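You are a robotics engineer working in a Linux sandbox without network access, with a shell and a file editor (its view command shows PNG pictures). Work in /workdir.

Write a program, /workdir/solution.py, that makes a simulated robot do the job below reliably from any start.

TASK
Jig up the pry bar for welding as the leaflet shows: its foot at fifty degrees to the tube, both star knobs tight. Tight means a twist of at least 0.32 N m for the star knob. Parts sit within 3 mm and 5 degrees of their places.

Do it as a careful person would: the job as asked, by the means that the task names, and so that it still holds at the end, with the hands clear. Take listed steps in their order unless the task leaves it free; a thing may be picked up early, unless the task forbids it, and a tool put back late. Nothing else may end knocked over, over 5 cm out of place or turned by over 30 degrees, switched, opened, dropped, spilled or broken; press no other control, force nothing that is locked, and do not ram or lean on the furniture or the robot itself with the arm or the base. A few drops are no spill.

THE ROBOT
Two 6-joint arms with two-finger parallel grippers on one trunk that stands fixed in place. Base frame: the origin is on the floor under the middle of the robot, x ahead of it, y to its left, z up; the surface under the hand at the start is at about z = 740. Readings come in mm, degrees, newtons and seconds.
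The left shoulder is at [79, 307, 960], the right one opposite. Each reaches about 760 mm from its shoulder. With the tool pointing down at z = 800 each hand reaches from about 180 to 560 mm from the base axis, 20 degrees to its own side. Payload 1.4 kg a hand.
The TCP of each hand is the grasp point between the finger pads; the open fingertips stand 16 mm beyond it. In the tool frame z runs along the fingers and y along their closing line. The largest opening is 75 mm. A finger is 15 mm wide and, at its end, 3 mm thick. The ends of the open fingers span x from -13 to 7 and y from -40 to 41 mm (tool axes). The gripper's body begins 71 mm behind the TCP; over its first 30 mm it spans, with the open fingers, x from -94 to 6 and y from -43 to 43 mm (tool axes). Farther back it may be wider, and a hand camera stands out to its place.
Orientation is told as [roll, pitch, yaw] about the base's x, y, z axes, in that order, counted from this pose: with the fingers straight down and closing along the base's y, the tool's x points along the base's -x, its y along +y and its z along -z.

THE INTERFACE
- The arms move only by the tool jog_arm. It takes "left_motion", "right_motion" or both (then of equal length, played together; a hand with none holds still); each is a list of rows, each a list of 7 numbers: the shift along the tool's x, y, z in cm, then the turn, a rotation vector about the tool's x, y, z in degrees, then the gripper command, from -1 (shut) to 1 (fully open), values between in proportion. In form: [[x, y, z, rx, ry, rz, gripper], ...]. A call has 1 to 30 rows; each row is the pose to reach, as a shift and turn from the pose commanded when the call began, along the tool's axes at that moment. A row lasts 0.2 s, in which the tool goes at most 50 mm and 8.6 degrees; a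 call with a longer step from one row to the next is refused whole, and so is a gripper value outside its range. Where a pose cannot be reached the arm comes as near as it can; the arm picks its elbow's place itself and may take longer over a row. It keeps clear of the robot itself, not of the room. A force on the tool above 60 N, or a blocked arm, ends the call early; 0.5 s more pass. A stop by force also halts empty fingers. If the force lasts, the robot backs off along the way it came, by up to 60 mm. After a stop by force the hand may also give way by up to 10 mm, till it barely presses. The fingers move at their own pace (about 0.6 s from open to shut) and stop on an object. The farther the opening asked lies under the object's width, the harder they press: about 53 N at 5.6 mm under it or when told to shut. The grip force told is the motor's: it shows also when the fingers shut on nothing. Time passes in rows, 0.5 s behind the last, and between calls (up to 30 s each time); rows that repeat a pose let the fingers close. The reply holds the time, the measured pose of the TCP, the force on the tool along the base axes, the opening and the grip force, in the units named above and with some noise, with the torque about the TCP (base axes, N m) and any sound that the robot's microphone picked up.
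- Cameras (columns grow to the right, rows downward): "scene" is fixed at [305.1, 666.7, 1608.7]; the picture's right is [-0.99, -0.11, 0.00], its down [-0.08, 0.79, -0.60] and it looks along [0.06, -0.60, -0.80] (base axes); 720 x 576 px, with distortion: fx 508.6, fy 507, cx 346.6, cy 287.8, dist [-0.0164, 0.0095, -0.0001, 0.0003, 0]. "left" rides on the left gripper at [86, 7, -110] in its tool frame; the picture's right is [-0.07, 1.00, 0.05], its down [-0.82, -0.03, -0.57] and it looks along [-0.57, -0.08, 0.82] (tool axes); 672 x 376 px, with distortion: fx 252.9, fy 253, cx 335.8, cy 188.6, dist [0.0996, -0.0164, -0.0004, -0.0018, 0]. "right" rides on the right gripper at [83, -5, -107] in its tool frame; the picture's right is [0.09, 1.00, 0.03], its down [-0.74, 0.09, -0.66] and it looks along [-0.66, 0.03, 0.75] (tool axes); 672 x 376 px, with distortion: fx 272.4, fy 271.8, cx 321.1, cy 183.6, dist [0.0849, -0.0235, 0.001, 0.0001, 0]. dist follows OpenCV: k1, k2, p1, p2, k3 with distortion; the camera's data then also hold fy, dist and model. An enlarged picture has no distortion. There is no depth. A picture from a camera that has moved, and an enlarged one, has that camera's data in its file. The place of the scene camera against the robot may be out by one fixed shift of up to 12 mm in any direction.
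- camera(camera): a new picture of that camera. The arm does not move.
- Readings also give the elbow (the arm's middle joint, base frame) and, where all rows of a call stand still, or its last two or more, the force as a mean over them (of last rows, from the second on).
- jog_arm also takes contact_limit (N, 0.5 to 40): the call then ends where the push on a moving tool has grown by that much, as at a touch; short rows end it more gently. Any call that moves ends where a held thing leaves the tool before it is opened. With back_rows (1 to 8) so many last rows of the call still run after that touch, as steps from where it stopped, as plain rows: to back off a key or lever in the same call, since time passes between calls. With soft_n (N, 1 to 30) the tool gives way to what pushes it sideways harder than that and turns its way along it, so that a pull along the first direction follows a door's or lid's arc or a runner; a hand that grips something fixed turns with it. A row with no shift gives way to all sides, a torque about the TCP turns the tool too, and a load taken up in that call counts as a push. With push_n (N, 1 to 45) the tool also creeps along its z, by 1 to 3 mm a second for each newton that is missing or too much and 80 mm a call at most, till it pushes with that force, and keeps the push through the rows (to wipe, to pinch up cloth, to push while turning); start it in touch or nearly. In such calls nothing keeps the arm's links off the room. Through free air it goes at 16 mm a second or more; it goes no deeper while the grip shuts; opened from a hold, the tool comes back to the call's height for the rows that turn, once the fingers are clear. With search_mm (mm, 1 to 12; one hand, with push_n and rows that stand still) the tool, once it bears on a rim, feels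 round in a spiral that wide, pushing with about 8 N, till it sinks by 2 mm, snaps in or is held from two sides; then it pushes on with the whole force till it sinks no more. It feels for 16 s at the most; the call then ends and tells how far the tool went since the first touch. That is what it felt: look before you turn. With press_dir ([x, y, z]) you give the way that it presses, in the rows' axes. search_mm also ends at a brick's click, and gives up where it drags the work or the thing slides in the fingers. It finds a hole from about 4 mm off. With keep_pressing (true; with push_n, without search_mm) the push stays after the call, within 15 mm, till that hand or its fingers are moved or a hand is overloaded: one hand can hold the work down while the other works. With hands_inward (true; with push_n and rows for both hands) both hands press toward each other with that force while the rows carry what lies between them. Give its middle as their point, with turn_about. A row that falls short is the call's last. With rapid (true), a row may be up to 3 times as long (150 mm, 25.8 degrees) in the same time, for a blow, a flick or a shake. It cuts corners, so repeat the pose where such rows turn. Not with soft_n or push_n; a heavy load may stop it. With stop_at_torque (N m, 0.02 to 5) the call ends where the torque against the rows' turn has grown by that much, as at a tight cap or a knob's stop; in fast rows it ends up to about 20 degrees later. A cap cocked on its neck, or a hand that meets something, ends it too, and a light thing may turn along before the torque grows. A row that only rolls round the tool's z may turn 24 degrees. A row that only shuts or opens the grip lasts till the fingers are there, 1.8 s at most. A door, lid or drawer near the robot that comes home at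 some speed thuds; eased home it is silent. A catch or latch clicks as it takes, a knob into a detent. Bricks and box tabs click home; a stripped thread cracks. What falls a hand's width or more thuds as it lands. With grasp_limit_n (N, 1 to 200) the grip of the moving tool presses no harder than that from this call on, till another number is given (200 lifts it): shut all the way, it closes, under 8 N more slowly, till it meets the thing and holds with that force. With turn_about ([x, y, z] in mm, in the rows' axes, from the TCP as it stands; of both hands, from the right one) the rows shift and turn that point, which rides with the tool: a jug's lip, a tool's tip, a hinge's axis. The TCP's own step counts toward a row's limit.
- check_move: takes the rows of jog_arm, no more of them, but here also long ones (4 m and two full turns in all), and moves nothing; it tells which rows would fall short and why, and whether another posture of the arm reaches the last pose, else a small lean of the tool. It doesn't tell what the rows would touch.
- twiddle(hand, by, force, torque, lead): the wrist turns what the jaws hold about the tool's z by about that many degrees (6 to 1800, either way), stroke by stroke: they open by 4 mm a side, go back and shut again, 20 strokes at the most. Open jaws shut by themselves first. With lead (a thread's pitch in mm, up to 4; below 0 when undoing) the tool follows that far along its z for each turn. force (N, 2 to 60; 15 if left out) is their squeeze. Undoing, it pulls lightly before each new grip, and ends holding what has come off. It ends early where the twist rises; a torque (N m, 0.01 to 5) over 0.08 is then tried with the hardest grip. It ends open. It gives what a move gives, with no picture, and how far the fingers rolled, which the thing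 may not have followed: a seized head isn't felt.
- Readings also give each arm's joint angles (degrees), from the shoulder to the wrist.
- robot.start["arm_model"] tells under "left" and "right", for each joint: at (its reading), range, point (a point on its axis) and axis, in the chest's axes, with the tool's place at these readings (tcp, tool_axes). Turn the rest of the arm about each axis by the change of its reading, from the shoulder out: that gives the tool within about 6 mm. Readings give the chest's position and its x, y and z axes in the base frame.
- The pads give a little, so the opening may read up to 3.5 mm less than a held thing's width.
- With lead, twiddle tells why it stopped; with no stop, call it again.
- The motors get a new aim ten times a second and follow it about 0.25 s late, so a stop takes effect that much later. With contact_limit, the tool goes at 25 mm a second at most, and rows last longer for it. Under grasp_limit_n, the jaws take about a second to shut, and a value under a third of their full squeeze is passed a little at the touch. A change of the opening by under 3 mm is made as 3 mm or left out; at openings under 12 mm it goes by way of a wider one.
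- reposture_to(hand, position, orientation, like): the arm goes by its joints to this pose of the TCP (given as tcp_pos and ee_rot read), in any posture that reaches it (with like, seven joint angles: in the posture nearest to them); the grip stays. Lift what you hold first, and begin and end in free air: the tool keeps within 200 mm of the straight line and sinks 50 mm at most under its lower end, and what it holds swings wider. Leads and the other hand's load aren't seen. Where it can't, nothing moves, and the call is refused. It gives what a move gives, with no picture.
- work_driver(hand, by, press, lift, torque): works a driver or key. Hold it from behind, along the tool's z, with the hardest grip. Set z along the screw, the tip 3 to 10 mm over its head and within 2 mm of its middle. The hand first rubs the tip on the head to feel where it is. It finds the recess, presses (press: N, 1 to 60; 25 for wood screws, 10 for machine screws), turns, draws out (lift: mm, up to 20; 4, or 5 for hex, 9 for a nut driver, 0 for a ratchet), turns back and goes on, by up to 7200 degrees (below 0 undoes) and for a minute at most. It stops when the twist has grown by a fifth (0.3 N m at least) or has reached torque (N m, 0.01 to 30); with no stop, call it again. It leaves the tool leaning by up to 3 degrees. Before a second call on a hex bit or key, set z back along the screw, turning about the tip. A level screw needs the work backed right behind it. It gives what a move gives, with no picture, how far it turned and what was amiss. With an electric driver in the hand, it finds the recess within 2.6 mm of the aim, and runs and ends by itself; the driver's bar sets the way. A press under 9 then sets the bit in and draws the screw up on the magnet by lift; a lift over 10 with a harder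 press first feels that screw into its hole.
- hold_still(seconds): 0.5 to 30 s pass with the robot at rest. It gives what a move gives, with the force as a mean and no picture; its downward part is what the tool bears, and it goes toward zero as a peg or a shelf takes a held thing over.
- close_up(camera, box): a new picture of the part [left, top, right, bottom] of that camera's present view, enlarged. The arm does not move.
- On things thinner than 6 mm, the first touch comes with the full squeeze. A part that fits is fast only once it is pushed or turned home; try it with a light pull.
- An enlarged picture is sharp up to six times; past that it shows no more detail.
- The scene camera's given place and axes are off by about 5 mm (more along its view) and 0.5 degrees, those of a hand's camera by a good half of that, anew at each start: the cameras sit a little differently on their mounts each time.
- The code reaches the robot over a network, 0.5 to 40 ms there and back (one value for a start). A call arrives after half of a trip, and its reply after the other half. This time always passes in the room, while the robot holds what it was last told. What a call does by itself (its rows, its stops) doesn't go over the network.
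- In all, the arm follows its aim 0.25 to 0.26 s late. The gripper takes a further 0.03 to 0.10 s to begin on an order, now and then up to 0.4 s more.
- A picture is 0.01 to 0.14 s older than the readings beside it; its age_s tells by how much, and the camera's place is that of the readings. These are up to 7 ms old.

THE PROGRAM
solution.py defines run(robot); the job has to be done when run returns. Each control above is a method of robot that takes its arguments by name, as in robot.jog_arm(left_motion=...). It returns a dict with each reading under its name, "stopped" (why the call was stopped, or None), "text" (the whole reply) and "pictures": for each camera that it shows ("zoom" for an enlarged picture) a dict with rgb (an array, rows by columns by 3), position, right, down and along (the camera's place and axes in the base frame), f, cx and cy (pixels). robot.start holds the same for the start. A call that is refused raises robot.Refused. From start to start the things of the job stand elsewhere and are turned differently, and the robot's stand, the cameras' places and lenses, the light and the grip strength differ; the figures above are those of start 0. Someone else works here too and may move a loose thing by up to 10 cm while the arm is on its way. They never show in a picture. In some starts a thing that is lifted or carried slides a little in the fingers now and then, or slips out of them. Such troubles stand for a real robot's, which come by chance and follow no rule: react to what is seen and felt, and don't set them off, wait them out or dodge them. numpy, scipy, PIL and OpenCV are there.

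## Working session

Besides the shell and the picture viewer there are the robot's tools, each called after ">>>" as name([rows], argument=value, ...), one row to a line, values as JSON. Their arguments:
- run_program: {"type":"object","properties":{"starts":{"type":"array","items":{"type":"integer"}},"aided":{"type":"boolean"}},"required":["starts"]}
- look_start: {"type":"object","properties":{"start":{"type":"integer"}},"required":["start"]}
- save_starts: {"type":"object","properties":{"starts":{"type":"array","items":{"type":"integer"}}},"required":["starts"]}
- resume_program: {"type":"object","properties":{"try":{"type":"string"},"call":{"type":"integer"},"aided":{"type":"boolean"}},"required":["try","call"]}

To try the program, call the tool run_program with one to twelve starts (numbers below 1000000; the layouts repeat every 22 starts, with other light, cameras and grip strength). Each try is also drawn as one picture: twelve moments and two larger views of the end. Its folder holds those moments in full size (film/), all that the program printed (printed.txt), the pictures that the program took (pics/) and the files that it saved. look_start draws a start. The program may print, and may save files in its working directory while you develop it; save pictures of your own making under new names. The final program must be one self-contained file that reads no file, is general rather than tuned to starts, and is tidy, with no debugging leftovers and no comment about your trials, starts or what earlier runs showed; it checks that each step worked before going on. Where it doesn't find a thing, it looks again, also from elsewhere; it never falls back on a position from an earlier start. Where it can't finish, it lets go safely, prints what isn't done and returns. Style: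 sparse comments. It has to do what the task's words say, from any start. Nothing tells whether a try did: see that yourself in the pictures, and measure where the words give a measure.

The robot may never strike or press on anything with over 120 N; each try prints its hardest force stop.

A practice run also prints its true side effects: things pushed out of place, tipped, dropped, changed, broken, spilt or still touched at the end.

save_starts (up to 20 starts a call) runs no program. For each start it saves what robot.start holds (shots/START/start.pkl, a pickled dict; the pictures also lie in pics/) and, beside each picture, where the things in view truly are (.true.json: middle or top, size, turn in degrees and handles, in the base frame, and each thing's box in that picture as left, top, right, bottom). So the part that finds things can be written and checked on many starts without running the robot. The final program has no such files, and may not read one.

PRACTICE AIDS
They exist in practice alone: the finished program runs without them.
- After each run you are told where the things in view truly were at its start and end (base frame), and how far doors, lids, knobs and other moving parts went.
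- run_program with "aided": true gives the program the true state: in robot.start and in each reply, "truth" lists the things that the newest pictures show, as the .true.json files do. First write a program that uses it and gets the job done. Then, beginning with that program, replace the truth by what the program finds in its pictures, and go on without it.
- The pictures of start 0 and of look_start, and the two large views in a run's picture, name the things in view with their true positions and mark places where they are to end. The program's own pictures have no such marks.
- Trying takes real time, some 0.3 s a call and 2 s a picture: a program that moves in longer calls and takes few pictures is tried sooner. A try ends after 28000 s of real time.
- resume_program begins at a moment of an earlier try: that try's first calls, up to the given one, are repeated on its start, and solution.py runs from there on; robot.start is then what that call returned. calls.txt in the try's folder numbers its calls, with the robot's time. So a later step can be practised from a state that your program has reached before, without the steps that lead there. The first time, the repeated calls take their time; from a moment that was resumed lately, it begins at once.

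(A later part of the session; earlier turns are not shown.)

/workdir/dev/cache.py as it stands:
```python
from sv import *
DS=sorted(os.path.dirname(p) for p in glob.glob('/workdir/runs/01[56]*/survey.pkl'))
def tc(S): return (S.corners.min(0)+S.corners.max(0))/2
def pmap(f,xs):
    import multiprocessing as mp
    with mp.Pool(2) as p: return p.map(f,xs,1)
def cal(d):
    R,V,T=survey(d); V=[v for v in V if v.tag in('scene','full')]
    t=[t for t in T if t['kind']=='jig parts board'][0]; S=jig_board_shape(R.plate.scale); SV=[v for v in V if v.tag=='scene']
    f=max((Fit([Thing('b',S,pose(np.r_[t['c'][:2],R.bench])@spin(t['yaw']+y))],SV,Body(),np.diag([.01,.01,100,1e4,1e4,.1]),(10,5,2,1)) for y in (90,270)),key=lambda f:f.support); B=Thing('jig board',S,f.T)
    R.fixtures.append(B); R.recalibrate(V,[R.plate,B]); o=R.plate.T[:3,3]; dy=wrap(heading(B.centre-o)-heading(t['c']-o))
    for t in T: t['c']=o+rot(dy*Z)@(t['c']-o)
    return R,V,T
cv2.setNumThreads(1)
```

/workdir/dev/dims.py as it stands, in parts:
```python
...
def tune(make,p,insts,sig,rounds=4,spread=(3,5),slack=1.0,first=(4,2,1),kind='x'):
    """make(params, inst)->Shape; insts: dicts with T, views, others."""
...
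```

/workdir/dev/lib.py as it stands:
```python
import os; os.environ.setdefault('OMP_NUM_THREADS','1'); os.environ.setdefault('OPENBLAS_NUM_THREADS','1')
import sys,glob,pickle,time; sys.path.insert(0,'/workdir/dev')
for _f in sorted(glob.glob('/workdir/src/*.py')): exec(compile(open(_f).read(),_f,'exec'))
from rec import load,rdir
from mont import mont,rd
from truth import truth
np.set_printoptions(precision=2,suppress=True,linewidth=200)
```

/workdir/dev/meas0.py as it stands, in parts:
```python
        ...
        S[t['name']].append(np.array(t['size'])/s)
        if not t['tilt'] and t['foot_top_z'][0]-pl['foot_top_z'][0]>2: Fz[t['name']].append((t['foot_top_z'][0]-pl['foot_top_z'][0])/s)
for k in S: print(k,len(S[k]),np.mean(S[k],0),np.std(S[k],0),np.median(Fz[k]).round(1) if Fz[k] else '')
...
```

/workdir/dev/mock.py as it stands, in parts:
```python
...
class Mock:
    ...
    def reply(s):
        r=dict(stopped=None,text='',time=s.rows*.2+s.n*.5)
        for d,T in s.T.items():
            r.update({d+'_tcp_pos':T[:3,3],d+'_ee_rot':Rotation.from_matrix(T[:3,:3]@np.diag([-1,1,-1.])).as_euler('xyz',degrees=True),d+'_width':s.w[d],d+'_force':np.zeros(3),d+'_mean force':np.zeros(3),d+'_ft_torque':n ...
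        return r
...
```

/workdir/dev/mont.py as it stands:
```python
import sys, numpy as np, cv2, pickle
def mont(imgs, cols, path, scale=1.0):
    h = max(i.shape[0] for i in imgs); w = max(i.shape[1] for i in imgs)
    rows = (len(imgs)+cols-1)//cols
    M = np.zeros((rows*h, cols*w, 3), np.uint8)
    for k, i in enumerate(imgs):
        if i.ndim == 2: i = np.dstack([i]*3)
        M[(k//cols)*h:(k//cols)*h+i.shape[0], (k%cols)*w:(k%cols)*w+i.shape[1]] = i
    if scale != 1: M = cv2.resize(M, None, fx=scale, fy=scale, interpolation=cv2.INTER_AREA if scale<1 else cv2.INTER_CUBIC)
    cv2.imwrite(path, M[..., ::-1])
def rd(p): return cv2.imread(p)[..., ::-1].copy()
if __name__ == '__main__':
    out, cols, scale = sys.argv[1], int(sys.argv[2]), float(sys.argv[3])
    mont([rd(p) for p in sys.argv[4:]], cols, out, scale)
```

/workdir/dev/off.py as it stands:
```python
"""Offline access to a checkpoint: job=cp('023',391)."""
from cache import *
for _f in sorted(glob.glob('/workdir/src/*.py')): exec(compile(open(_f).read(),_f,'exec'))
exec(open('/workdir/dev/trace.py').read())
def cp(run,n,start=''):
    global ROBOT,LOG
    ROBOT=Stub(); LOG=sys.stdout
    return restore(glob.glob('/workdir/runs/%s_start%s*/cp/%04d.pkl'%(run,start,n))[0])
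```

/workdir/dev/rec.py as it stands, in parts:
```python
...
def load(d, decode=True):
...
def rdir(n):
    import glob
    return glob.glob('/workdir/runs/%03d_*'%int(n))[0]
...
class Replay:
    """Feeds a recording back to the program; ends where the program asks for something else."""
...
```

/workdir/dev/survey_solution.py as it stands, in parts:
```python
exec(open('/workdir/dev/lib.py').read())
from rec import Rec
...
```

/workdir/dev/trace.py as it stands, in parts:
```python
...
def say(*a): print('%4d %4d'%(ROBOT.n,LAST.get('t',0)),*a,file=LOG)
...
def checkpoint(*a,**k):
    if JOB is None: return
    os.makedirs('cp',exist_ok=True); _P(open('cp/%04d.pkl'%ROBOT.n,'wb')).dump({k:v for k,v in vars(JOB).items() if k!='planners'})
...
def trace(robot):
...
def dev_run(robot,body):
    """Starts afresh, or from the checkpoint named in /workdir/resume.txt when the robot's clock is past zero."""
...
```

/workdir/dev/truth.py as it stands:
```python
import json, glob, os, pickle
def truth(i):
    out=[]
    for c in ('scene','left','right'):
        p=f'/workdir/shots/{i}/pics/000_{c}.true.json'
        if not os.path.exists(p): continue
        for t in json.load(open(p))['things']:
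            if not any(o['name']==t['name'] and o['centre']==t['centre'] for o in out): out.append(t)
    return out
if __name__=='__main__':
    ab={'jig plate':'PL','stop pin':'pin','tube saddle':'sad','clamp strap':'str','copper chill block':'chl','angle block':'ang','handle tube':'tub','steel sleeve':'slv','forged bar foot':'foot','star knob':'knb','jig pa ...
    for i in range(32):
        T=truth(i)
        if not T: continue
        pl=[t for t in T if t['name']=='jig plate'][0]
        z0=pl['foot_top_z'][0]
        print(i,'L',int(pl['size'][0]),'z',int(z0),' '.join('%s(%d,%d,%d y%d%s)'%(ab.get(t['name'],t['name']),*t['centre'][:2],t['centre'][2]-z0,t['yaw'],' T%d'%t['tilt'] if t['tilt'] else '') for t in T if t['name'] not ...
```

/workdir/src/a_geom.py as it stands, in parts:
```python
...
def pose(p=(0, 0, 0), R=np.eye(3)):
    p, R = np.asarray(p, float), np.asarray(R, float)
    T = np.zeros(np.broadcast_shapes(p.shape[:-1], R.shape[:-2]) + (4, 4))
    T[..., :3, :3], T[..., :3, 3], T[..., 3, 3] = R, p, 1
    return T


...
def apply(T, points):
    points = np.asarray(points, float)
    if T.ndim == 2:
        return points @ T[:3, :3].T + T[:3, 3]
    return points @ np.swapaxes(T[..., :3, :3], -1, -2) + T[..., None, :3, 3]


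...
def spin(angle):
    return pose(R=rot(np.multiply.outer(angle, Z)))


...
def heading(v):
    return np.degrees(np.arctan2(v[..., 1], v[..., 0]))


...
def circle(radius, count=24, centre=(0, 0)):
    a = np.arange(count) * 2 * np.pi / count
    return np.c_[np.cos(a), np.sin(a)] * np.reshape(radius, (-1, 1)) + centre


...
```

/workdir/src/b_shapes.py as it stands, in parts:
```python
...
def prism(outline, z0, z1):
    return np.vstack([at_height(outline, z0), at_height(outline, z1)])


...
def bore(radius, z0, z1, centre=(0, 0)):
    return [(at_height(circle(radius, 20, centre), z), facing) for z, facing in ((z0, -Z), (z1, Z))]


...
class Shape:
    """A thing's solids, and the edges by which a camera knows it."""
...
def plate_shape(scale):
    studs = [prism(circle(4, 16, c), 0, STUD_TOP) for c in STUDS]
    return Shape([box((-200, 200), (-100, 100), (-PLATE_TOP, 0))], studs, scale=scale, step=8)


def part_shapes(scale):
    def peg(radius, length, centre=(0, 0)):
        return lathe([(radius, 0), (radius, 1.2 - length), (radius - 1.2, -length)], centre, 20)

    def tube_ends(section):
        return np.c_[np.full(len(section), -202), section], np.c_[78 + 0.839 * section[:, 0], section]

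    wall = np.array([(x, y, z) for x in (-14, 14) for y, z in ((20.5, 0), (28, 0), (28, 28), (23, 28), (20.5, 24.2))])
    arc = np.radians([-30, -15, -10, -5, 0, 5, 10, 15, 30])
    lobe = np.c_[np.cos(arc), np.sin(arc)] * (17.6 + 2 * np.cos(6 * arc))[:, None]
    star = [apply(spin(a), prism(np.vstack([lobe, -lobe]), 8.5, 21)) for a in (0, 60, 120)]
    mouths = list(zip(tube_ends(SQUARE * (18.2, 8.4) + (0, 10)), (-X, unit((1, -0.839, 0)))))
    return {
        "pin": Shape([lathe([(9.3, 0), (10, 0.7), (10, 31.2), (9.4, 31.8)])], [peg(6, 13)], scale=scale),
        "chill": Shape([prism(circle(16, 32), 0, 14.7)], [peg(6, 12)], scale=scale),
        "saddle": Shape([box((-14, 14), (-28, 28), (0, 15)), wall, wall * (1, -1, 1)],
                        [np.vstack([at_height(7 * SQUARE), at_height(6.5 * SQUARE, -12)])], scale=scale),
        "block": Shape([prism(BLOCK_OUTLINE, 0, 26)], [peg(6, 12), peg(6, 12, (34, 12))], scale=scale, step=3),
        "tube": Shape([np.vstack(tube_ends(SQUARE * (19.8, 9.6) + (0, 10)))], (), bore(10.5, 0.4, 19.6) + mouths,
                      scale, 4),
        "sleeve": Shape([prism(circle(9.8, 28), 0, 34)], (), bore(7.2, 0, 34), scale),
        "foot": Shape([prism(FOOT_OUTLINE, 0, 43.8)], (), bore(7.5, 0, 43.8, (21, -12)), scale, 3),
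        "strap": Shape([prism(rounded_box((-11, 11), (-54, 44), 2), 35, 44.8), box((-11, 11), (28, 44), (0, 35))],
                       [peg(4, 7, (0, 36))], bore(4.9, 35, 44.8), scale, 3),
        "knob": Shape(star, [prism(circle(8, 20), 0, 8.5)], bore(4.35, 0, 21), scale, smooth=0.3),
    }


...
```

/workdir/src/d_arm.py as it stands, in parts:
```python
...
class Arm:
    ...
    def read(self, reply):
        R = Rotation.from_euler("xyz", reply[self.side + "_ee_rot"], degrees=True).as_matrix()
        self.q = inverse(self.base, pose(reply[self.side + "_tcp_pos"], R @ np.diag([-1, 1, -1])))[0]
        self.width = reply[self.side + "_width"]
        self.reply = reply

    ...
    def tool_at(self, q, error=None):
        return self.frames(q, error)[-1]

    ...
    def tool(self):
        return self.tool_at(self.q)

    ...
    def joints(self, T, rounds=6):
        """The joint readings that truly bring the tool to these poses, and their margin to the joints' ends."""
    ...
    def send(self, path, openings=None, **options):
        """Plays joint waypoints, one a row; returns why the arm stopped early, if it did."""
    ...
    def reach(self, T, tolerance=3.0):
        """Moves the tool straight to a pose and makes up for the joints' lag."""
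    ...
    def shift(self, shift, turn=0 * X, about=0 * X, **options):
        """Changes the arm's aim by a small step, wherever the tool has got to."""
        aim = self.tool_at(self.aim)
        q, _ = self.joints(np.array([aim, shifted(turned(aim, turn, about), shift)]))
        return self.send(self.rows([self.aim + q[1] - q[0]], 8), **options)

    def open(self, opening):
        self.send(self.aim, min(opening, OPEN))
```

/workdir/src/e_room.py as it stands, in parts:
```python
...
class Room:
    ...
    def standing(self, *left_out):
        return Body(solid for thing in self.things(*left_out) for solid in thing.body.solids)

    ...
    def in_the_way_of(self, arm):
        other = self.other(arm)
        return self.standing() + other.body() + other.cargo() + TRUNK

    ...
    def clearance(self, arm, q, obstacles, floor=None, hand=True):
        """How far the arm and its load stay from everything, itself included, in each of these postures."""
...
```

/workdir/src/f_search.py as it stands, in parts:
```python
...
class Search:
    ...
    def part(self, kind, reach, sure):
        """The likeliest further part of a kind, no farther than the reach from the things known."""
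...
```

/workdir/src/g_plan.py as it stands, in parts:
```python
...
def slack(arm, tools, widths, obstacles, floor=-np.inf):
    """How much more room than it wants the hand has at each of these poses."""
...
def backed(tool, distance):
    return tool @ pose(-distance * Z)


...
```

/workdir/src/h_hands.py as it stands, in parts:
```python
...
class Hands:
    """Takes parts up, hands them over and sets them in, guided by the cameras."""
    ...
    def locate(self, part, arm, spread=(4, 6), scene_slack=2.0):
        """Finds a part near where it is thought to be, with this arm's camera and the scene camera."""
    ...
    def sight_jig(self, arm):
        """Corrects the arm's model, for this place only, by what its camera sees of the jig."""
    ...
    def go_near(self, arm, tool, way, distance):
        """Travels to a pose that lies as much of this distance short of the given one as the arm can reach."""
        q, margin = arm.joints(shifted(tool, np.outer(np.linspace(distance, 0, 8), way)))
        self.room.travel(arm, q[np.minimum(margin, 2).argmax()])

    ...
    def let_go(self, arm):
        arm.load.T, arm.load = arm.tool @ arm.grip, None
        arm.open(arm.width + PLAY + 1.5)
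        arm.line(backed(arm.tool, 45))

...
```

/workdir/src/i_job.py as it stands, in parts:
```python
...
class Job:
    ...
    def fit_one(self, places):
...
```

View /tmp/m.png

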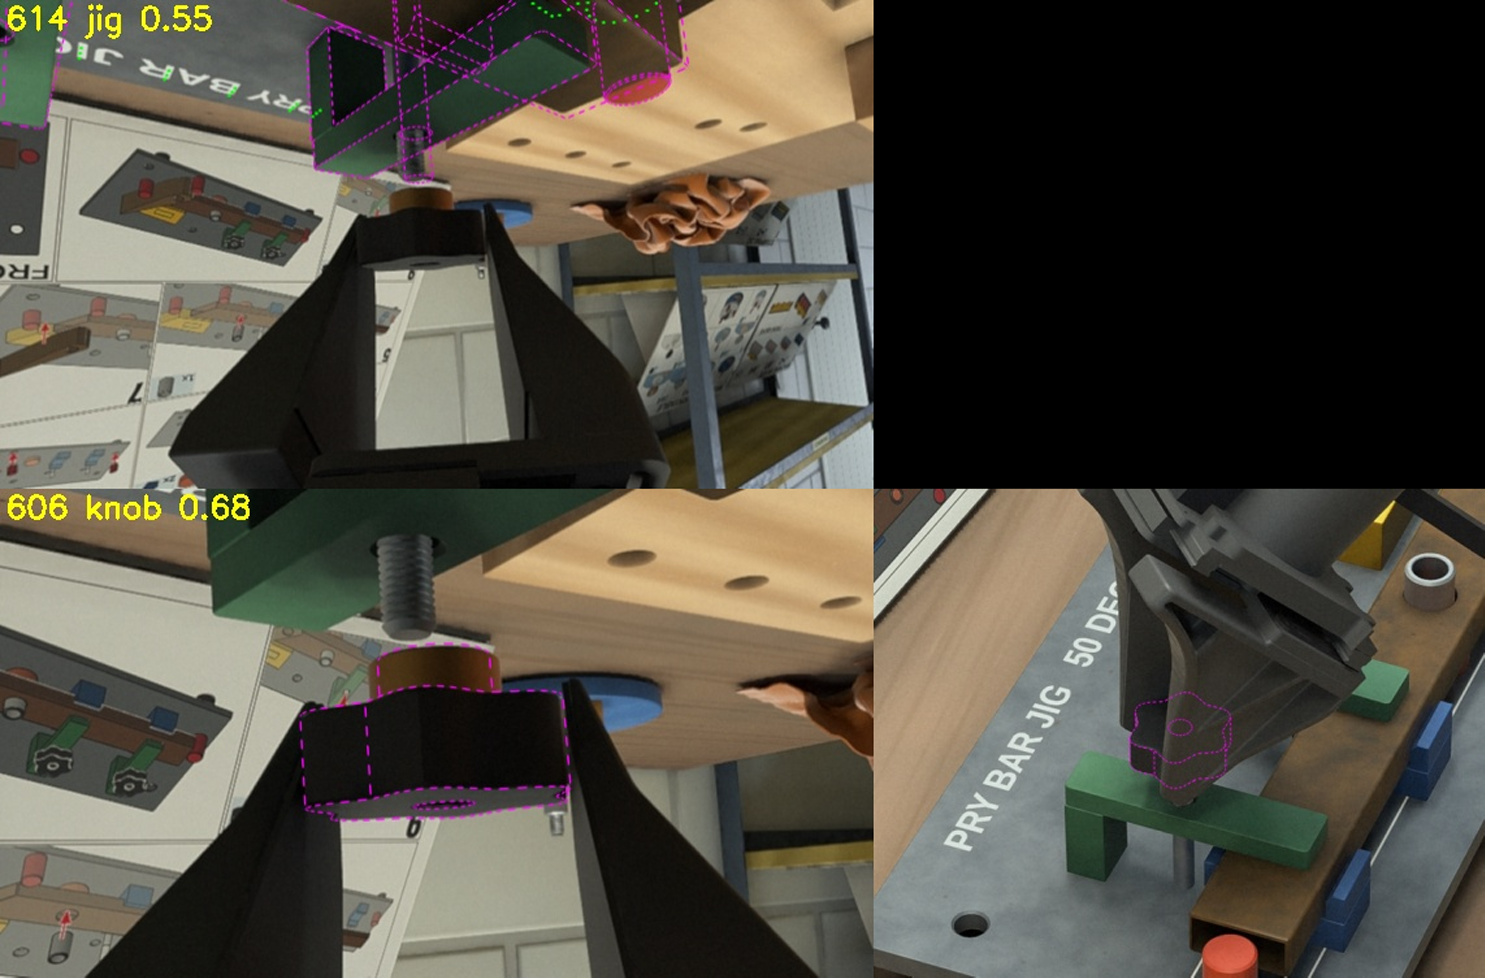

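```bash
cd /workdir/runs/025*/o && ls; python /workdir/dev/mont.py /tmp/m.png 1 1.3 0581_knob.jpg 0588_knob.jpg 0598_knob.jpg; cat /workdir/dev/dims.py
```

```text
0581_knob.jpg
0588_knob.jpg
0598_knob.jpg
0600_jig.jpg
0602_knob.jpg
0604_jig.jpg
0606_knob.jpg
0608_jig.jpg
0610_jig.jpg
0612_jig.jpg
0614_jig.jpg
from sv import *
def tune(make,p,insts,sig,rounds=4,spread=(3,5),slack=1.0,first=(4,2,1),kind='x'):
    """make(params, inst)->Shape; insts: dicts with T, views, others."""
    names=list(p); x=np.array([p[n] for n in names],float); x0=x.copy(); sg=np.array([sig.get(n,1.0) for n in names])
    for it in range(rounds):
        cache={}
        def mk(x,I):
            k=(x.tobytes(),round(I.get('w',0)),I.get('scale'))
            if k not in cache: cache[k]=make(dict(zip(names,x)),I)
            return cache[k]
        H=np.diag(sg**-2.); g=-H@(x-x0); res=[]
        for I in insts:
            key=lambda s:np.c_[s.points,3*(s.left+s.right),3*np.abs(s.tangents)]
            S=mk(x,I); th=Thing(kind,S,I['T']); V=I['views']; oth=I.get('others',Body())
            f=Fit([th],V,oth,spread,first if it==0 or I.get('fixed') else (1.5,1),slack); I['fit']=f
            if not I.get('fixed'): I['T']=f.T
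            D=[]
            for k in range(len(x)):
                S2=mk(x+.05*np.eye(len(x))[k],I); j=cKDTree(key(S2)).query(key(S))[1]; D.append((S2.points[j]-S.points,S2.inset[j]-S.inset,S2.tangents[j]))
            n=len(x); m=n+6+3*len(V); A=np.zeros((m,m)); b=np.zeros(m); tree=cKDTree(S.points)
            A[np.arange(n,m),np.arange(n,m)]=np.r_[np.repeat(spread,3),np.full(3*len(V),max(slack,.01))]**-2.
            for v,view in enumerate(V):
                Tv=shifted(f.T,f.shifts[v]); s=th.sight(view,Tv,(oth+view.robot_body).between(f.centre,view.eye,S.radius+15),1.0)
                if not s: continue
                P,Ln,ac,off,st,px=s; mer=st/(1+(off/(.4+.7*px[:,None]))**2)**2; k=np.arange(len(P)),mer.argmax(1); w=mer[k]*Ln/10/((.3*px)**2+.01)
                i=tree.query(apply(inv(Tv),P))[1]; al=ac@Tv[:3,:3]; vi,out=S.visible(apply(inv(Tv),view.eye)); O=np.zeros_like(S.points); O[vi]=out; J=np.zeros((len(P),m))
                for c,(d,di,t) in enumerate(D): J[:,c]=(((d-t*(d*t).sum(1,keepdims=True))[i]-O[i]*di[i,None])*al).sum(1)/.05
                J[:,:n]=np.where(np.abs(J[:,:n])>4,0,J[:,:n])
                J[:,n:n+3]=J[:,n+6+3*v:n+9+3*v]=ac; J[:,n+3:n+6]=np.radians(np.cross(P-f.centre,ac)); A+=J.T@(J*w[:,None]); b+=J.T@(w*off[k]); res.append(np.c_[off[k],w])
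            b[n+6:]-=f.shifts.ravel()/max(slack,.01)**2
            if I.get('fixed'): b[n:n+6]-=np.r_[apply(f.motion,f.centre)-f.centre,rotvec(f.motion)]/np.repeat(spread,3)**2
            K=np.linalg.solve(A[n:,n:],np.c_[A[n:,:n],b[n:]]); H+=A[:n,:n]-A[:n,n:]@K[:,:-1]; g+=b[:n]-A[:n,n:]@K[:,-1]
        x=x+np.linalg.solve(H,g); r=np.vstack(res); sd=np.sqrt(np.diag(np.linalg.inv(H)))
    print(kind,len(insts),'rms %.3f sup %.2f'%(np.sqrt(np.average(r[:,0]**2,weights=r[:,1])),np.mean([I['fit'].support for I in insts])),' '.join('%s=%.2f(%.2f)'%a for a in zip(names,x,sd)))
    return dict(zip(names,x))
```

View /tmp/m.png

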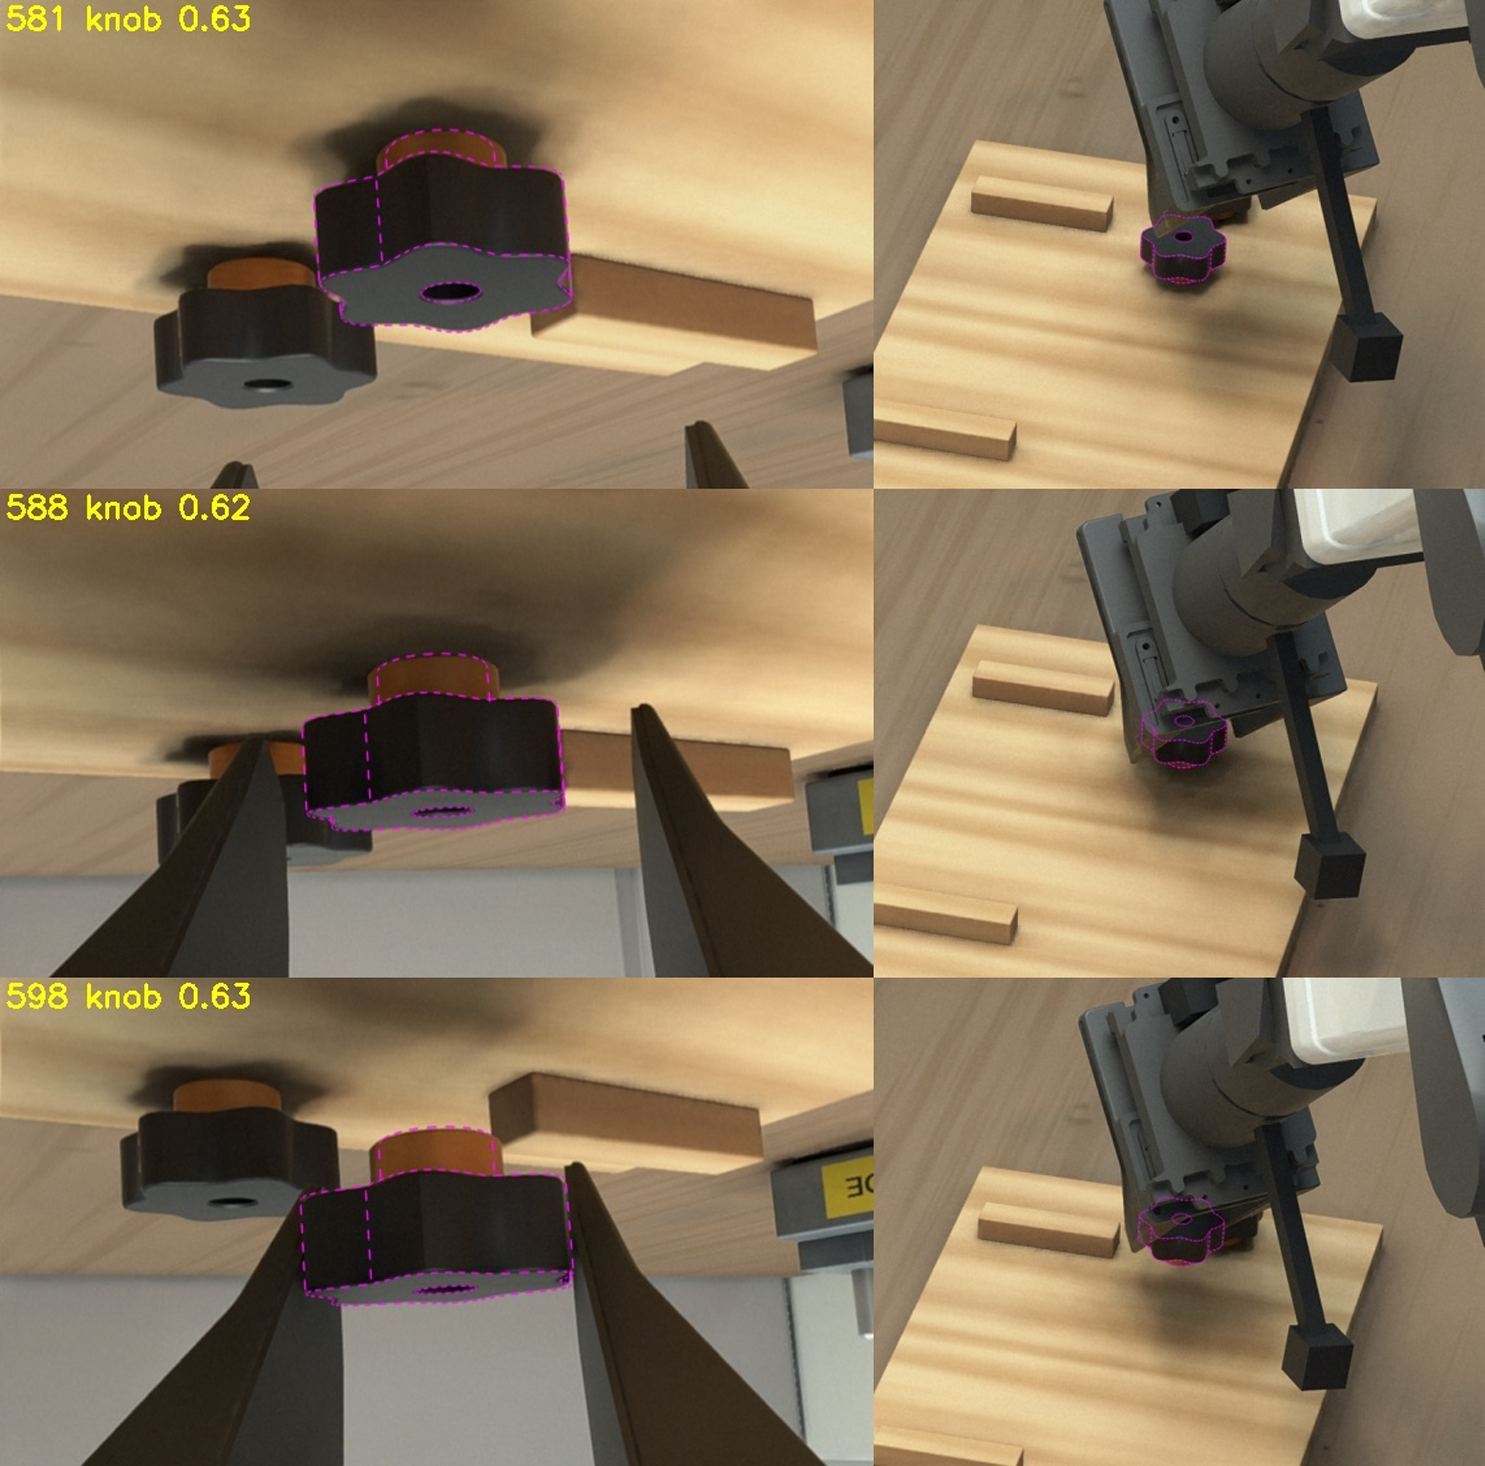

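```bash
cd /workdir/dev && cat > t13.py <<'E'
exec(open('lib.py').read())
N={'stop pin':'pin','tube saddle':'saddle','clamp strap':'strap','copper chill block':'chill','angle block':'block','handle tube':'tube','steel sleeve':'sleeve','forged bar foot':'foot','star knob':'knob','jig plate':'plate'}
D={}
for i in range(32):
    T=truth(i)
    if not T: continue
    s=[t for t in T if t['name']=='jig plate'][0]['size'][0]/400
    for t in T:
        if t['name'] in N and t['tilt']==0: D.setdefault(N[t['name']],[]).append((np.array(t['size']),s))
S=part_shapes(1.0); S['plate']=plate_shape(1.)
for k,v in D.items():
    lo=np.array([(z-.5)/s for z,s in v]); hi=np.array([(z+.5)/s for z,s in v])
    print(k,len(v),np.percentile(lo,97,0),np.percentile(hi,3,0),'model',np.ptp(S[k].corners,axis=0))
E
python t13.py
```

```text
plate 31 [399.52 200.    84.01] [400.48 200.    84.18] model [400.  200.   84.5]
pin 73 [19.95 19.95 44.99] [20.01 20.01 45.04] model [20.  20.  44.8]
strap 43 [21.95 97.94 52.02] [22.06 97.93 52.04] model [22.  98.  51.8]
saddle 53 [27.71 55.91 39.9 ] [28.24 56.1  40.05] model [28. 56. 40.]
chill 29 [31.98 31.98 26.72] [32.28 32.28 27.2 ] model [32.  32.  26.7]
tube 30 [296.89  39.9   19.95] [296.89  40.    20.05] model [296.61  39.6   19.2 ]
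sleeve 31 [19.95 19.95 33.96] [20.05 20.05 34.13] model [19.6 19.6 34. ]
foot 29 [126.01  23.69  44.04] [125.91  24.    44.04] model [125.8  24.   43.8]
knob 62 [37.87 37.87 20.91] [38.02 38.02 21.02] model [39.2  35.04 21.  ]
block 19 [90.14 40.93 37.82] [90.39 41.11 38.02] model [90.2 41.  38. ]
```

```bash
cd /workdir/dev && sed -i 's/S2.inset\[j\]-S.inset/0*S.lengths/' dims.py && cat > t14.py <<'E'
from off import *
from rec import Replay,End
import dims
job=cp('024',577)
import off
rp=Replay(rdir(25),strict=False)
job.room.robot=rp
for a in job.room.arms: a.robot=rp
I=[]
f=Hands.locate
def loc(s,part,arm,*a,**k):
    P=Hands.pictures; V=[]
    def pic(*a): V.extend(P(*a)); return V
    Hands.pictures=pic; r=f(s,part,arm,*a,**k); Hands.pictures=P
    I.append(dict(T=part.T,views=V,others=s.room.standing(part),scale=s.room.plate.scale)); return r
Hands.locate=loc
try: job.fit_one(STEPS[-1])
except End as e: print(e)
print(len(I),job.room.plate.scale)
dims.Fit=Fit; dims.Thing=Thing
def make(p,I):
    arc=np.radians([-30,-22,-15,-10,-5,0,5,10,15,22,30][::1]); arc=np.radians([-30,-15,-10,-5,0,5,10,15,30])
    lobe=np.c_[np.cos(arc),np.sin(arc)]*(p['r']+p['a']*np.cos(6*arc))[:,None]
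    star=[apply(spin(a),prism(np.vstack([lobe,-lobe]),p['z'],p['top'])) for a in (0,60,120)]
    return Shape(star,[prism(circle(p['hub'],20),0,p['z'])],bore(p['b'],0,p['top']),I['scale'],smooth=.3)
import copy
for name,sel,sl in (('hand',lambda V:V[:1],1),('both',lambda V:V,1.5),('scene',lambda V:V[1:],1)):
    J=[dict(i,views=sel(i['views'])) for i in I]
    dims.tune(make,dict(r=17.6,a=2,z=8.5,top=21,hub=9.2,b=4.35),J,dict(top=.01 if name=='hand' else .5),5,(6,5),sl,(2,1),'knob')
E
python t14.py
```

```text
diverged at 39: jog_arm close_up
5 0.9773611869273353
knob 5 rms 0.089 sup 0.69 r=18.07(0.09) a=2.16(0.09) z=8.10(0.06) top=21.00(0.01) hub=9.79(0.07) b=4.38(0.15)
knob 5 rms 0.115 sup 0.65 r=17.70(0.06) a=2.20(0.05) z=7.96(0.07) top=20.62(0.08) hub=9.61(0.06) b=4.32(0.10)
knob 5 rms 0.158 sup 0.49 r=17.64(0.08) a=2.19(0.06) z=8.47(0.32) top=20.85(0.32) hub=9.10(0.40) b=4.32(0.14)
```

```bash
cd /workdir && python - <<'E'
import re
p='src/b_shapes.py'; s=open(p).read()
s=s.replace("(17.6 + 2 * np.cos(6 * arc))","(17.8 + 2.18 * np.cos(6 * arc))").replace("-lobe]), 8.5, 21))","-lobe]), 8, 20.75))").replace("[prism(circle(8, 20), 0, 8.5)], bore(4.35, 0, 21)","[prism(circle(9.65, 24), 0, 8)], bore(4.35, 0, 20.75)")
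open(p,'w').write(s)
E
cat > solution.py <<'E'
exec(open('/workdir/dev/lib.py').read()); exec(open('/workdir/dev/trace.py').read())
def kt(tag,arm):
    r=ROBOT.close_up(camera=arm.side,box=[150,60,520,376])
    say(tag,[(t['centre'],t['yaw'],t['tilt'],t['foot_top_z']) for t in r['truth'] if t['name'] in('star knob',) and t['centre'][1]>0])
class Done(Exception): pass
def press(self,arm,goal,depth):
    for i in range(7):
        arm.shift(-2*Z)
        say('h %.1f lag %.1f'%(apply(arm.tool @ arm.grip - goal, arm.load.shape.centre)[2],(arm.tool - arm.tool_at(arm.aim))[2, 3]),arm.reply[arm.side+'_force'])
        kt('k',arm); checkpoint()
        if (arm.tool - arm.tool_at(arm.aim))[2, 3]>3: break
    raise Done()
Hands.press_home=press
def sync(arm):
    r=arm.reply; q=arm.q
    arm.read(ROBOT.reposture_to(hand=arm.side,position=r[arm.side+'_tcp_pos'],orientation=r[arm.side+'_ee_rot'],like=r[arm.side+'_joint angles']))
    arm.aim=q; say('sync',arm.q-q,arm.reply['time']-r['time'])
def body(job):
    sync(job.room.arms[0])
    P=job.planners['knob']; k=P.grips[:,2,2]<-0.999; k&=np.abs(P.grips[:,2,3]-24)<3
    P.costs[~k]+=30
    job.fit_one(STEPS[-1])
def run(robot): dev_run(robot,body)
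E
```

```text
(no output)
```

>>> resume_program(try="024_start56", call=577, aided=true)

```text
start 56: the program ran to its end; ended at 680 s after 39 calls; force stops 0; side effects: jig knob0 is still touched; picture: runs/026_start56/film.png
truly, at the start (base frame, mm): jig plate middle [403.0, 225.0, 780.0], turned -89.0 degrees; stop pin middle [286.0, -116.0, 761.0], turned 56.0 degrees; stop pin middle [342.0, -221.0, 761.0], turned 180.0 degrees; stop pin middle [594.0, -162.0, 761.0], turned 97.0 degrees; tube saddle middle [288.0, -236.0, 759.0], turned 179.0 degrees; clamp strap middle [270.0, 537.0, 775.0], turned 97.0 degrees; tube saddle middle [307.0, 477.0, 765.0], turned 5.0 degrees; clamp strap middle [263.0, 600.0, 775.0], turned 97.0 degrees; copper chill block middle [229.0, 468.0, 758.0], turned 140.0 degrees; angle block middle [378.0, 600.0, 764.0], turned 97.0 degrees; handle tube middle [512.0, -114.0, 774.0], turned 94.0 degrees; steel sleeve middle [396.0, -197.0, 768.0], turned 28.0 degrees; forged bar foot middle [394.0, -66.0, 773.0], turned 9.0 degrees; star knob middle [445.0, -199.0, 762.0], turned 76.0 degrees; star knob middle [448.0, -255.0, 762.0], turned 159.0 degrees; bar parts board middle [460.0, -134.0, 752.0], turned -173.0 degrees
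truly, at the end (base frame, mm): jig plate middle [403.0, 225.0, 780.0], turned -89.0 degrees; stop pin middle [354.0, 403.0, 774.0], turned 110.0 degrees; stop pin middle [317.0, 139.0, 774.0], turned -153.0 degrees; tube saddle middle [356.0, 259.0, 773.0], turned -89.0 degrees; clamp strap middle [392.0, 260.0, 783.0], turned -91.0 degrees; tube saddle middle [355.0, 346.0, 773.0], turned 91.0 degrees; clamp strap middle [390.0, 347.0, 783.0], turned -89.0 degrees; angle block middle [413.0, 109.0, 772.0], turned -89.0 degrees; handle tube middle [356.0, 248.0, 789.0], turned -90.0 degrees; steel sleeve middle [357.0, 196.0, 796.0], turned 50.0 degrees; forged bar foot middle [372.0, 92.0, 786.0], turned -39.0 degrees; star knob middle [396.0, 347.0, 826.0], turned 149.0 degrees; star knob middle [448.0, -255.0, 762.0], turned 159.0 degrees; jig parts board middle [342.0, 545.0, 765.0], turned 97.0 degrees; leaflet middle [686.0, 324.0, 878.0], turned -94.0 degrees
```

```bash
cd /workdir && cat runs/026*/log.txt | cut -c1-220
```

```text
 578  643 sync [-0.02 -0.09  0.24 -0.12 -0.05 -0.  ] 2.0
 578  643  pick knob left cost 32.3 lean 45
 582  658     see knob l 0.65 [0.7 0.7] d [-0.   2.3  1.4] [0.6 0.5 0. ] sc 3.4
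 586  660     see knob l 0.63 [0.7 0.6] d [ 0.8  0.  -1.5] [-0.4  0.5  0. ] sc 2.5
 589  663   grasped 36.0 of 34.8 [ 0.6 -0.1 -0.6]
 592  664     see knob l 0.68 [0.8 0.6] d [ 0.1  0.2 -1. ] [ 0.3 -0.1  0.4] sc 2.2
 592  664  seat knob left lean 44
 594  670     jig l 0.58 363 [-2.3  2.6  0.8] [-0.1 -0.6 -0.4]
 596  670     see knob l 0.73 [0.8 0.7] d [-0.2  0.2  0.3] [-0.1 -0.  -0.4] sc 1.5
 598  671     jig l 0.57 393 [ 0.8 -1.  -0.8] [ 0.4 -0.3 -0.1]
 600  671     see knob l 0.72 [0.8 0.6] d [-0.4 -0.2  0.4] [-0.9 -0.1 -0.8] sc 0.8
 602  673     jig l 0.57 416 [ 0.2  0.1 -0.1] [-0.1  0.   0.1]
 602  673   aimed 0.7 [-0.3 -0.6 16.9] [0.1 0.1 0.2]
 603  674 h 14.6 lag -1.0 [-3.1, -0.7, 1.3]
 604  674 k [([394.0, 348.0, 833.0], 150.0, 1, [822.0, 844.0])]
 605  675 h 12.8 lag -0.9 [-0.1, -0.2, 1.2]
 606  675 k [([394.0, 348.0, 831.0], 150.0, 1, [821.0, 842.0])]
 607  676 h 11.7 lag 0.1 [-2.9, -0.6, 2.0]
 608  676 k [([395.0, 348.0, 830.0], 150.0, 1, [819.0, 841.0])]
 609  677 h 9.8 lag 0.2 [-0.5, -0.9, 1.7]
 610  677 k [([395.0, 347.0, 828.0], 150.0, 1, [818.0, 839.0])]
 611  678 h 7.2 lag -0.4 [-2.1, -1.1, 5.5]
 612  678 k [([396.0, 347.0, 826.0], 149.0, 0, [816.0, 836.0])]
 613  679 h 6.6 lag 1.0 [-4.7, -2.0, 12.3]
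 614  679 k [([396.0, 347.0, 826.0], 149.0, 0, [816.0, 836.0])]
 615  680 h 6.0 lag 2.4 [-11.4, -5.6, 19.5]
 616  680 k [([396.0, 347.0, 826.0], 149.0, 0, [816.0, 836.0])]
 616  680 CRASH Traceback (most recent call last):
  File "<string>", line 10, in g
  File "solution.py", line 12, in press
    raise Done()
<run_path>.Done

 616  680 END cpu 13 mem 227 12
```

```bash
cd /workdir && echo 026_start56/cp/0612.pkl > resume.txt && cat > solution.py <<'E'
exec(open('/workdir/dev/lib.py').read()); exec(open('/workdir/dev/trace.py').read())
def kt(tag,arm):
    r=ROBOT.close_up(camera=arm.side,box=[150,60,520,376])
    say(tag,[(t['centre'],t['yaw'],t['tilt']) for t in r['truth'] if t['name'] in('star knob',) and t['centre'][1]>0],arm.reply[arm.side+'_force'],arm.reply[arm.side+'_ft_torque'],arm.width)
def body(job):
    R=job.room; arm=R.arms[0]; part=arm.load; H=job.hands
    H.let_go(arm); kt('free',arm); H.sight_jig(arm); H.locate(part,arm)
    G=R.plate.at(STUDS[0],45); h=(inv(G)@part.T)[2,3]; say('h',h)
    yaws=np.arange(720,0,-8.)
    def ring(h): return G@pose(Z*(h+14))@spin(yaws)@pose(R=rot(165*Y))@pose((6-TIP)*Z)
    q,m=arm.joints(ring(h)); ok=(m>5)&(R.clearance(arm,q,R.in_the_way_of(arm),hand=False)>15)&(slack(arm,ring(h),48,R.standing(part))>1)
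    runs=[list(g) for k,g in itertools.groupby(range(len(ok)),lambda i:ok[i]) if k]; I=max(runs,key=len)[:24]; say(len(I))
    T=ring(h)[I[0]]; H.go_near(arm,backed(T,30),-T[:3,2],10); arm.open(47); H.sight_jig(arm); arm.reach(T,1); H.sight_jig(arm)
    for s in range(16):
        q=arm.joints(ring(h)[I])[0]
        arm.send(q[0]); arm.open(0)
        st=arm.send(q[1:],stop_at_torque=.25); kt('stroke %s'%st,arm)
        if st: break
        arm.open(47); arm.send(q[::-1][1:])
        H.locate(part,arm,(2,20)); h=(inv(G)@part.T)[2,3]; say('h %.1f'%h); checkpoint()
    checkpoint()
def run(robot): dev_run(robot,body)
E
```

```text
(no output)
```

>>> resume_program(try="026_start56", call=612, aided=true)

```text
start 56: the program ran to its end; ended at 843 s after 104 calls; force stops 0; side effects: jig knob0 is still touched; picture: runs/027_start56/film.png
truly, at the start (base frame, mm): jig plate middle [403.0, 225.0, 780.0], turned -89.0 degrees; stop pin middle [286.0, -116.0, 761.0], turned 56.0 degrees; stop pin middle [342.0, -221.0, 761.0], turned 180.0 degrees; stop pin middle [594.0, -162.0, 761.0], turned 97.0 degrees; tube saddle middle [288.0, -236.0, 759.0], turned 179.0 degrees; clamp strap middle [270.0, 537.0, 775.0], turned 97.0 degrees; tube saddle middle [307.0, 477.0, 765.0], turned 5.0 degrees; clamp strap middle [263.0, 600.0, 775.0], turned 97.0 degrees; copper chill block middle [229.0, 468.0, 758.0], turned 140.0 degrees; angle block middle [378.0, 600.0, 764.0], turned 97.0 degrees; handle tube middle [512.0, -114.0, 774.0], turned 94.0 degrees; steel sleeve middle [396.0, -197.0, 768.0], turned 28.0 degrees; forged bar foot middle [394.0, -66.0, 773.0], turned 9.0 degrees; star knob middle [445.0, -199.0, 762.0], turned 76.0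 degrees; star knob middle [448.0, -255.0, 762.0], turned 159.0 degrees; bar parts board middle [460.0, -134.0, 752.0], turned -173.0 degrees
truly, at the end (base frame, mm): jig plate middle [403.0, 225.0, 780.0], turned -89.0 degrees; stop pin middle [354.0, 403.0, 774.0], turned 110.0 degrees; stop pin middle [317.0, 139.0, 774.0], turned -153.0 degrees; tube saddle middle [356.0, 259.0, 773.0], turned -89.0 degrees; clamp strap middle [392.0, 260.0, 783.0], turned -91.0 degrees; tube saddle middle [355.0, 346.0, 773.0], turned 91.0 degrees; clamp strap middle [390.0, 347.0, 783.0], turned -89.0 degrees; angle block middle [413.0, 109.0, 772.0], turned -89.0 degrees; handle tube middle [356.0, 248.0, 789.0], turned -90.0 degrees; steel sleeve middle [357.0, 196.0, 796.0], turned 50.0 degrees; forged bar foot middle [372.0, 92.0, 786.0], turned -39.0 degrees; star knob middle [395.0, 347.0, 819.0], turned 155.0 degrees; jig parts board middle [342.0, 545.0, 765.0], turned 97.0 degrees; leaflet middle [686.0, 324.0, 878.0], turned -94.0 degrees; turntable base middle [693.0, 675.0, 782.0], turned -62.0 degrees
```

```bash
cd /workdir && cat runs/027*/log.txt | cut -c1-260
```

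```text
 615  681 free [([396.0, 347.0, 826.0], 149.0, 0)] [3.7, 0.7, -0.9] [-0.01, -0.06, -0.07] 46.0
 616  681     jig l 0.65 502 [ 0.8 -0.2 -0. ] [-0.3  0.2 -0.3]
 618  681     see knob l 0.72 [0.7 0.7] d [-0.6 -0.3 -0.4] [1.1 0.3 1.1] sc 1.9
 618  681 h 7.898085709603606
 618  681 24
 621  686     jig l 0.67 493 [ 0.9  3.7 -1.1] [-0.8  0.9  0.6]
 624  688     jig l 0.65 472 [-0.1 -1.1  1.9] [-0.4 -1.  -0.3]
 628  696 stroke None [([396.0, 347.0, 825.0], -35.0, 0)] [-2.8, -3.8, -0.9] [0.14, 0.2, 0.07] 36.0
 632  702     see knob l 0.74 [0.8 0.7] d [-0.4  0.8  2.1] [ 1.3 -0.9  3.9] sc 1.0
 632  702 h 5.9
 636  709 stroke None [([396.0, 347.0, 825.0], 141.0, 0)] [-0.9, -2.1, 1.3] [0.07, 0.7, 0.07] 36.0
 640  716     see knob l 0.73 [0.8 0.7] d [ 0.9 -0.   0.4] [ 1.1 -0.1  4. ] sc 1.2
 640  716 h 5.3
 644  723 stroke None [([396.0, 347.0, 824.0], -44.0, 0)] [-1.6, -3.5, 1.5] [0.16, 0.24, 0.09] 35.6
 648  729     see knob l 0.69 [0.7 0.7] d [ 0.1 -0.1  0.6] [ 1.7 -0.   5.1] sc 1.3
 648  729 h 4.6
 652  736 stroke None [([396.0, 347.0, 824.0], 131.0, 0)] [-0.2, -3.0, -0.5] [0.13, 0.85, 0.12] 35.2
 656  742     see knob l 0.70 [0.7 0.7] d [-0.  -0.2  0.4] [1.1 0.1 4. ] sc 1.1
 656  742 h 4.3
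 660  749 stroke None [([396.0, 347.0, 823.0], -52.0, 0)] [1.1, -2.5, 0.2] [0.27, 0.25, 0.1] 35.2
 664  755     see knob l 0.67 [0.7 0.7] d [0.3 0.5 0.8] [1.1 0.1 3.8] sc 1.5
 664  755 h 3.4
 668  763 stroke None [([396.0, 347.0, 822.0], 123.0, 0)] [-2.0, -4.5, 0.3] [0.62, -0.04, 0.08] 35.6
 672  769     see knob l 0.65 [0.7 0.7] d [-0.2 -0.2  0.6] [1.2 0.1 3.9] sc 1.2
 672  769 h 2.9
 676  776 stroke None [([396.0, 347.0, 822.0], -60.0, 0)] [0.3, -4.1, -0.2] [0.39, 0.1, 0.1] 36.0
 680  782     see knob l 0.66 [0.7 0.6] d [0.7 0.1 0.2] [ 0.9 -0.   3.5] sc 1.7
 680  782 h 2.5
 684  789 stroke None [([396.0, 347.0, 821.0], 116.0, 0)] [0.2, -4.1, -3.3] [0.26, 0.36, 0.09] 36.0
 688  796     see knob l 0.64 [0.7 0.6] d [0.4 0.5 1. ] [ 0.9 -0.1  3.8] sc 2.1
 688  796 h 1.5
 692  803 stroke None [([395.0, 347.0, 820.0], -69.0, 0)] [1.5, -2.7, -4.2] [0.18, 0.58, 0.07] 36.0
 696  809     see knob l 0.65 [0.7 0.6] d [-0.1 -0.7  0.7] [ 0.7 -0.2  4. ] sc 1.5
 696  809 h 0.8
 700  816 stroke None [([395.0, 347.0, 820.0], 107.0, 0)] [-0.3, -2.5, 0.1] [-0.14, 0.97, 0.07] 35.6
 704  823     see knob l 0.66 [0.7 0.6] d [0.1 0.  0.3] [1.1 0.4 4.2] sc 1.6
 704  823 h 0.5
 708  830 stroke None [([395.0, 347.0, 819.0], -78.0, 0)] [-1.7, -2.9, -0.2] [0.07, 0.52, 0.07] 35.2
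 712  836     see knob l 0.66 [0.7 0.6] d [ 0.5 -0.2  0. ] [1.2 0.4 4.7] sc 1.8
 712  836 h 0.3
 715  842    > l stopped in row 17 (left hand): the torque grew by the amount asked; the commanded pose is now the measured one
 716  842 stroke stopped in row 17 (left hand): the torque grew by the amount asked; the commanded pose is now the measured one [([395.0, 347.0, 819.0], 155.0, 0)] [1.0, 0.1, 0.9] [-0.01, -0.14, -0.18] 35.2
 716  842 END cpu 5 mem 156 12
```

```bash
cd /workdir && echo 027_start56/cp/0716.pkl > resume.txt && cat > solution.py <<'E'
exec(open('/workdir/dev/lib.py').read()); exec(open('/workdir/dev/trace.py').read())
def kt(tag,arm):
    r=ROBOT.close_up(camera=arm.side,box=[150,60,520,376])
    say(tag,[(t['centre'][2],t['yaw']) for t in r['truth'] if t['name'] in('star knob','clamp strap') and t['centre'][1]>300],'%.1f %.1f'%(heading(arm.tool[:3,1]),heading(arm.tool_at(arm.aim)[:3,1])),arm.reply[arm.side+'_force'],arm.reply[arm.side+'_ft_torque'])
def body(job):
    R=job.room; arm=R.arms[0]; H=job.hands
    G=R.plate.at(STUDS[0],45)
    for i in range(26):
        arm.shift(0*Z,-3*Z,G[:3,3]); kt('',arm)
def run(robot): dev_run(robot,body)
E
```

```text
(no output)
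```

>>> resume_program(try="027_start56", call=716, aided=true)

```text
start 56: the program ran to its end; ended at 870 s after 52 calls; force stops 0; side effects: jig knob0 is still touched; picture: runs/028_start56/film.png
truly, at the start (base frame, mm): jig plate middle [403.0, 225.0, 780.0], turned -89.0 degrees; stop pin middle [286.0, -116.0, 761.0], turned 56.0 degrees; stop pin middle [342.0, -221.0, 761.0], turned 180.0 degrees; stop pin middle [594.0, -162.0, 761.0], turned 97.0 degrees; tube saddle middle [288.0, -236.0, 759.0], turned 179.0 degrees; clamp strap middle [270.0, 537.0, 775.0], turned 97.0 degrees; tube saddle middle [307.0, 477.0, 765.0], turned 5.0 degrees; clamp strap middle [263.0, 600.0, 775.0], turned 97.0 degrees; copper chill block middle [229.0, 468.0, 758.0], turned 140.0 degrees; angle block middle [378.0, 600.0, 764.0], turned 97.0 degrees; handle tube middle [512.0, -114.0, 774.0], turned 94.0 degrees; steel sleeve middle [396.0, -197.0, 768.0], turned 28.0 degrees; forged bar foot middle [394.0, -66.0, 773.0], turned 9.0 degrees; star knob middle [445.0, -199.0, 762.0], turned 76.0 degrees; star knob middle [448.0, -255.0, 762.0], turned 159.0 degrees; bar parts board middle [460.0, -134.0, 752.0], turned -173.0 degrees
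truly, at the end (base frame, mm): jig plate middle [403.0, 225.0, 780.0], turned -89.0 degrees; stop pin middle [354.0, 403.0, 774.0], turned 110.0 degrees; stop pin middle [317.0, 139.0, 774.0], turned -153.0 degrees; tube saddle middle [356.0, 259.0, 773.0], turned -89.0 degrees; clamp strap middle [392.0, 260.0, 783.0], turned -91.0 degrees; tube saddle middle [355.0, 346.0, 772.0], turned 91.0 degrees; clamp strap middle [390.0, 347.0, 783.0], turned -89.0 degrees; angle block middle [413.0, 109.0, 772.0], turned -89.0 degrees; handle tube middle [356.0, 248.0, 789.0], turned -90.0 degrees; steel sleeve middle [357.0, 196.0, 796.0], turned 50.0 degrees; forged bar foot middle [372.0, 92.0, 786.0], turned -39.0 degrees; star knob middle [395.0, 347.0, 819.0], turned 88.0 degrees; star knob middle [448.0, -255.0, 762.0], turned 159.0 degrees; jig parts board middle [342.0, 545.0, 765.0], turned 97.0 degrees; leaflet middle [686.0, 324.0, 878.0], turned -94.0 degrees; turntable base middle [693.0, 675.0, 782.0], turned -62.0 degrees
```

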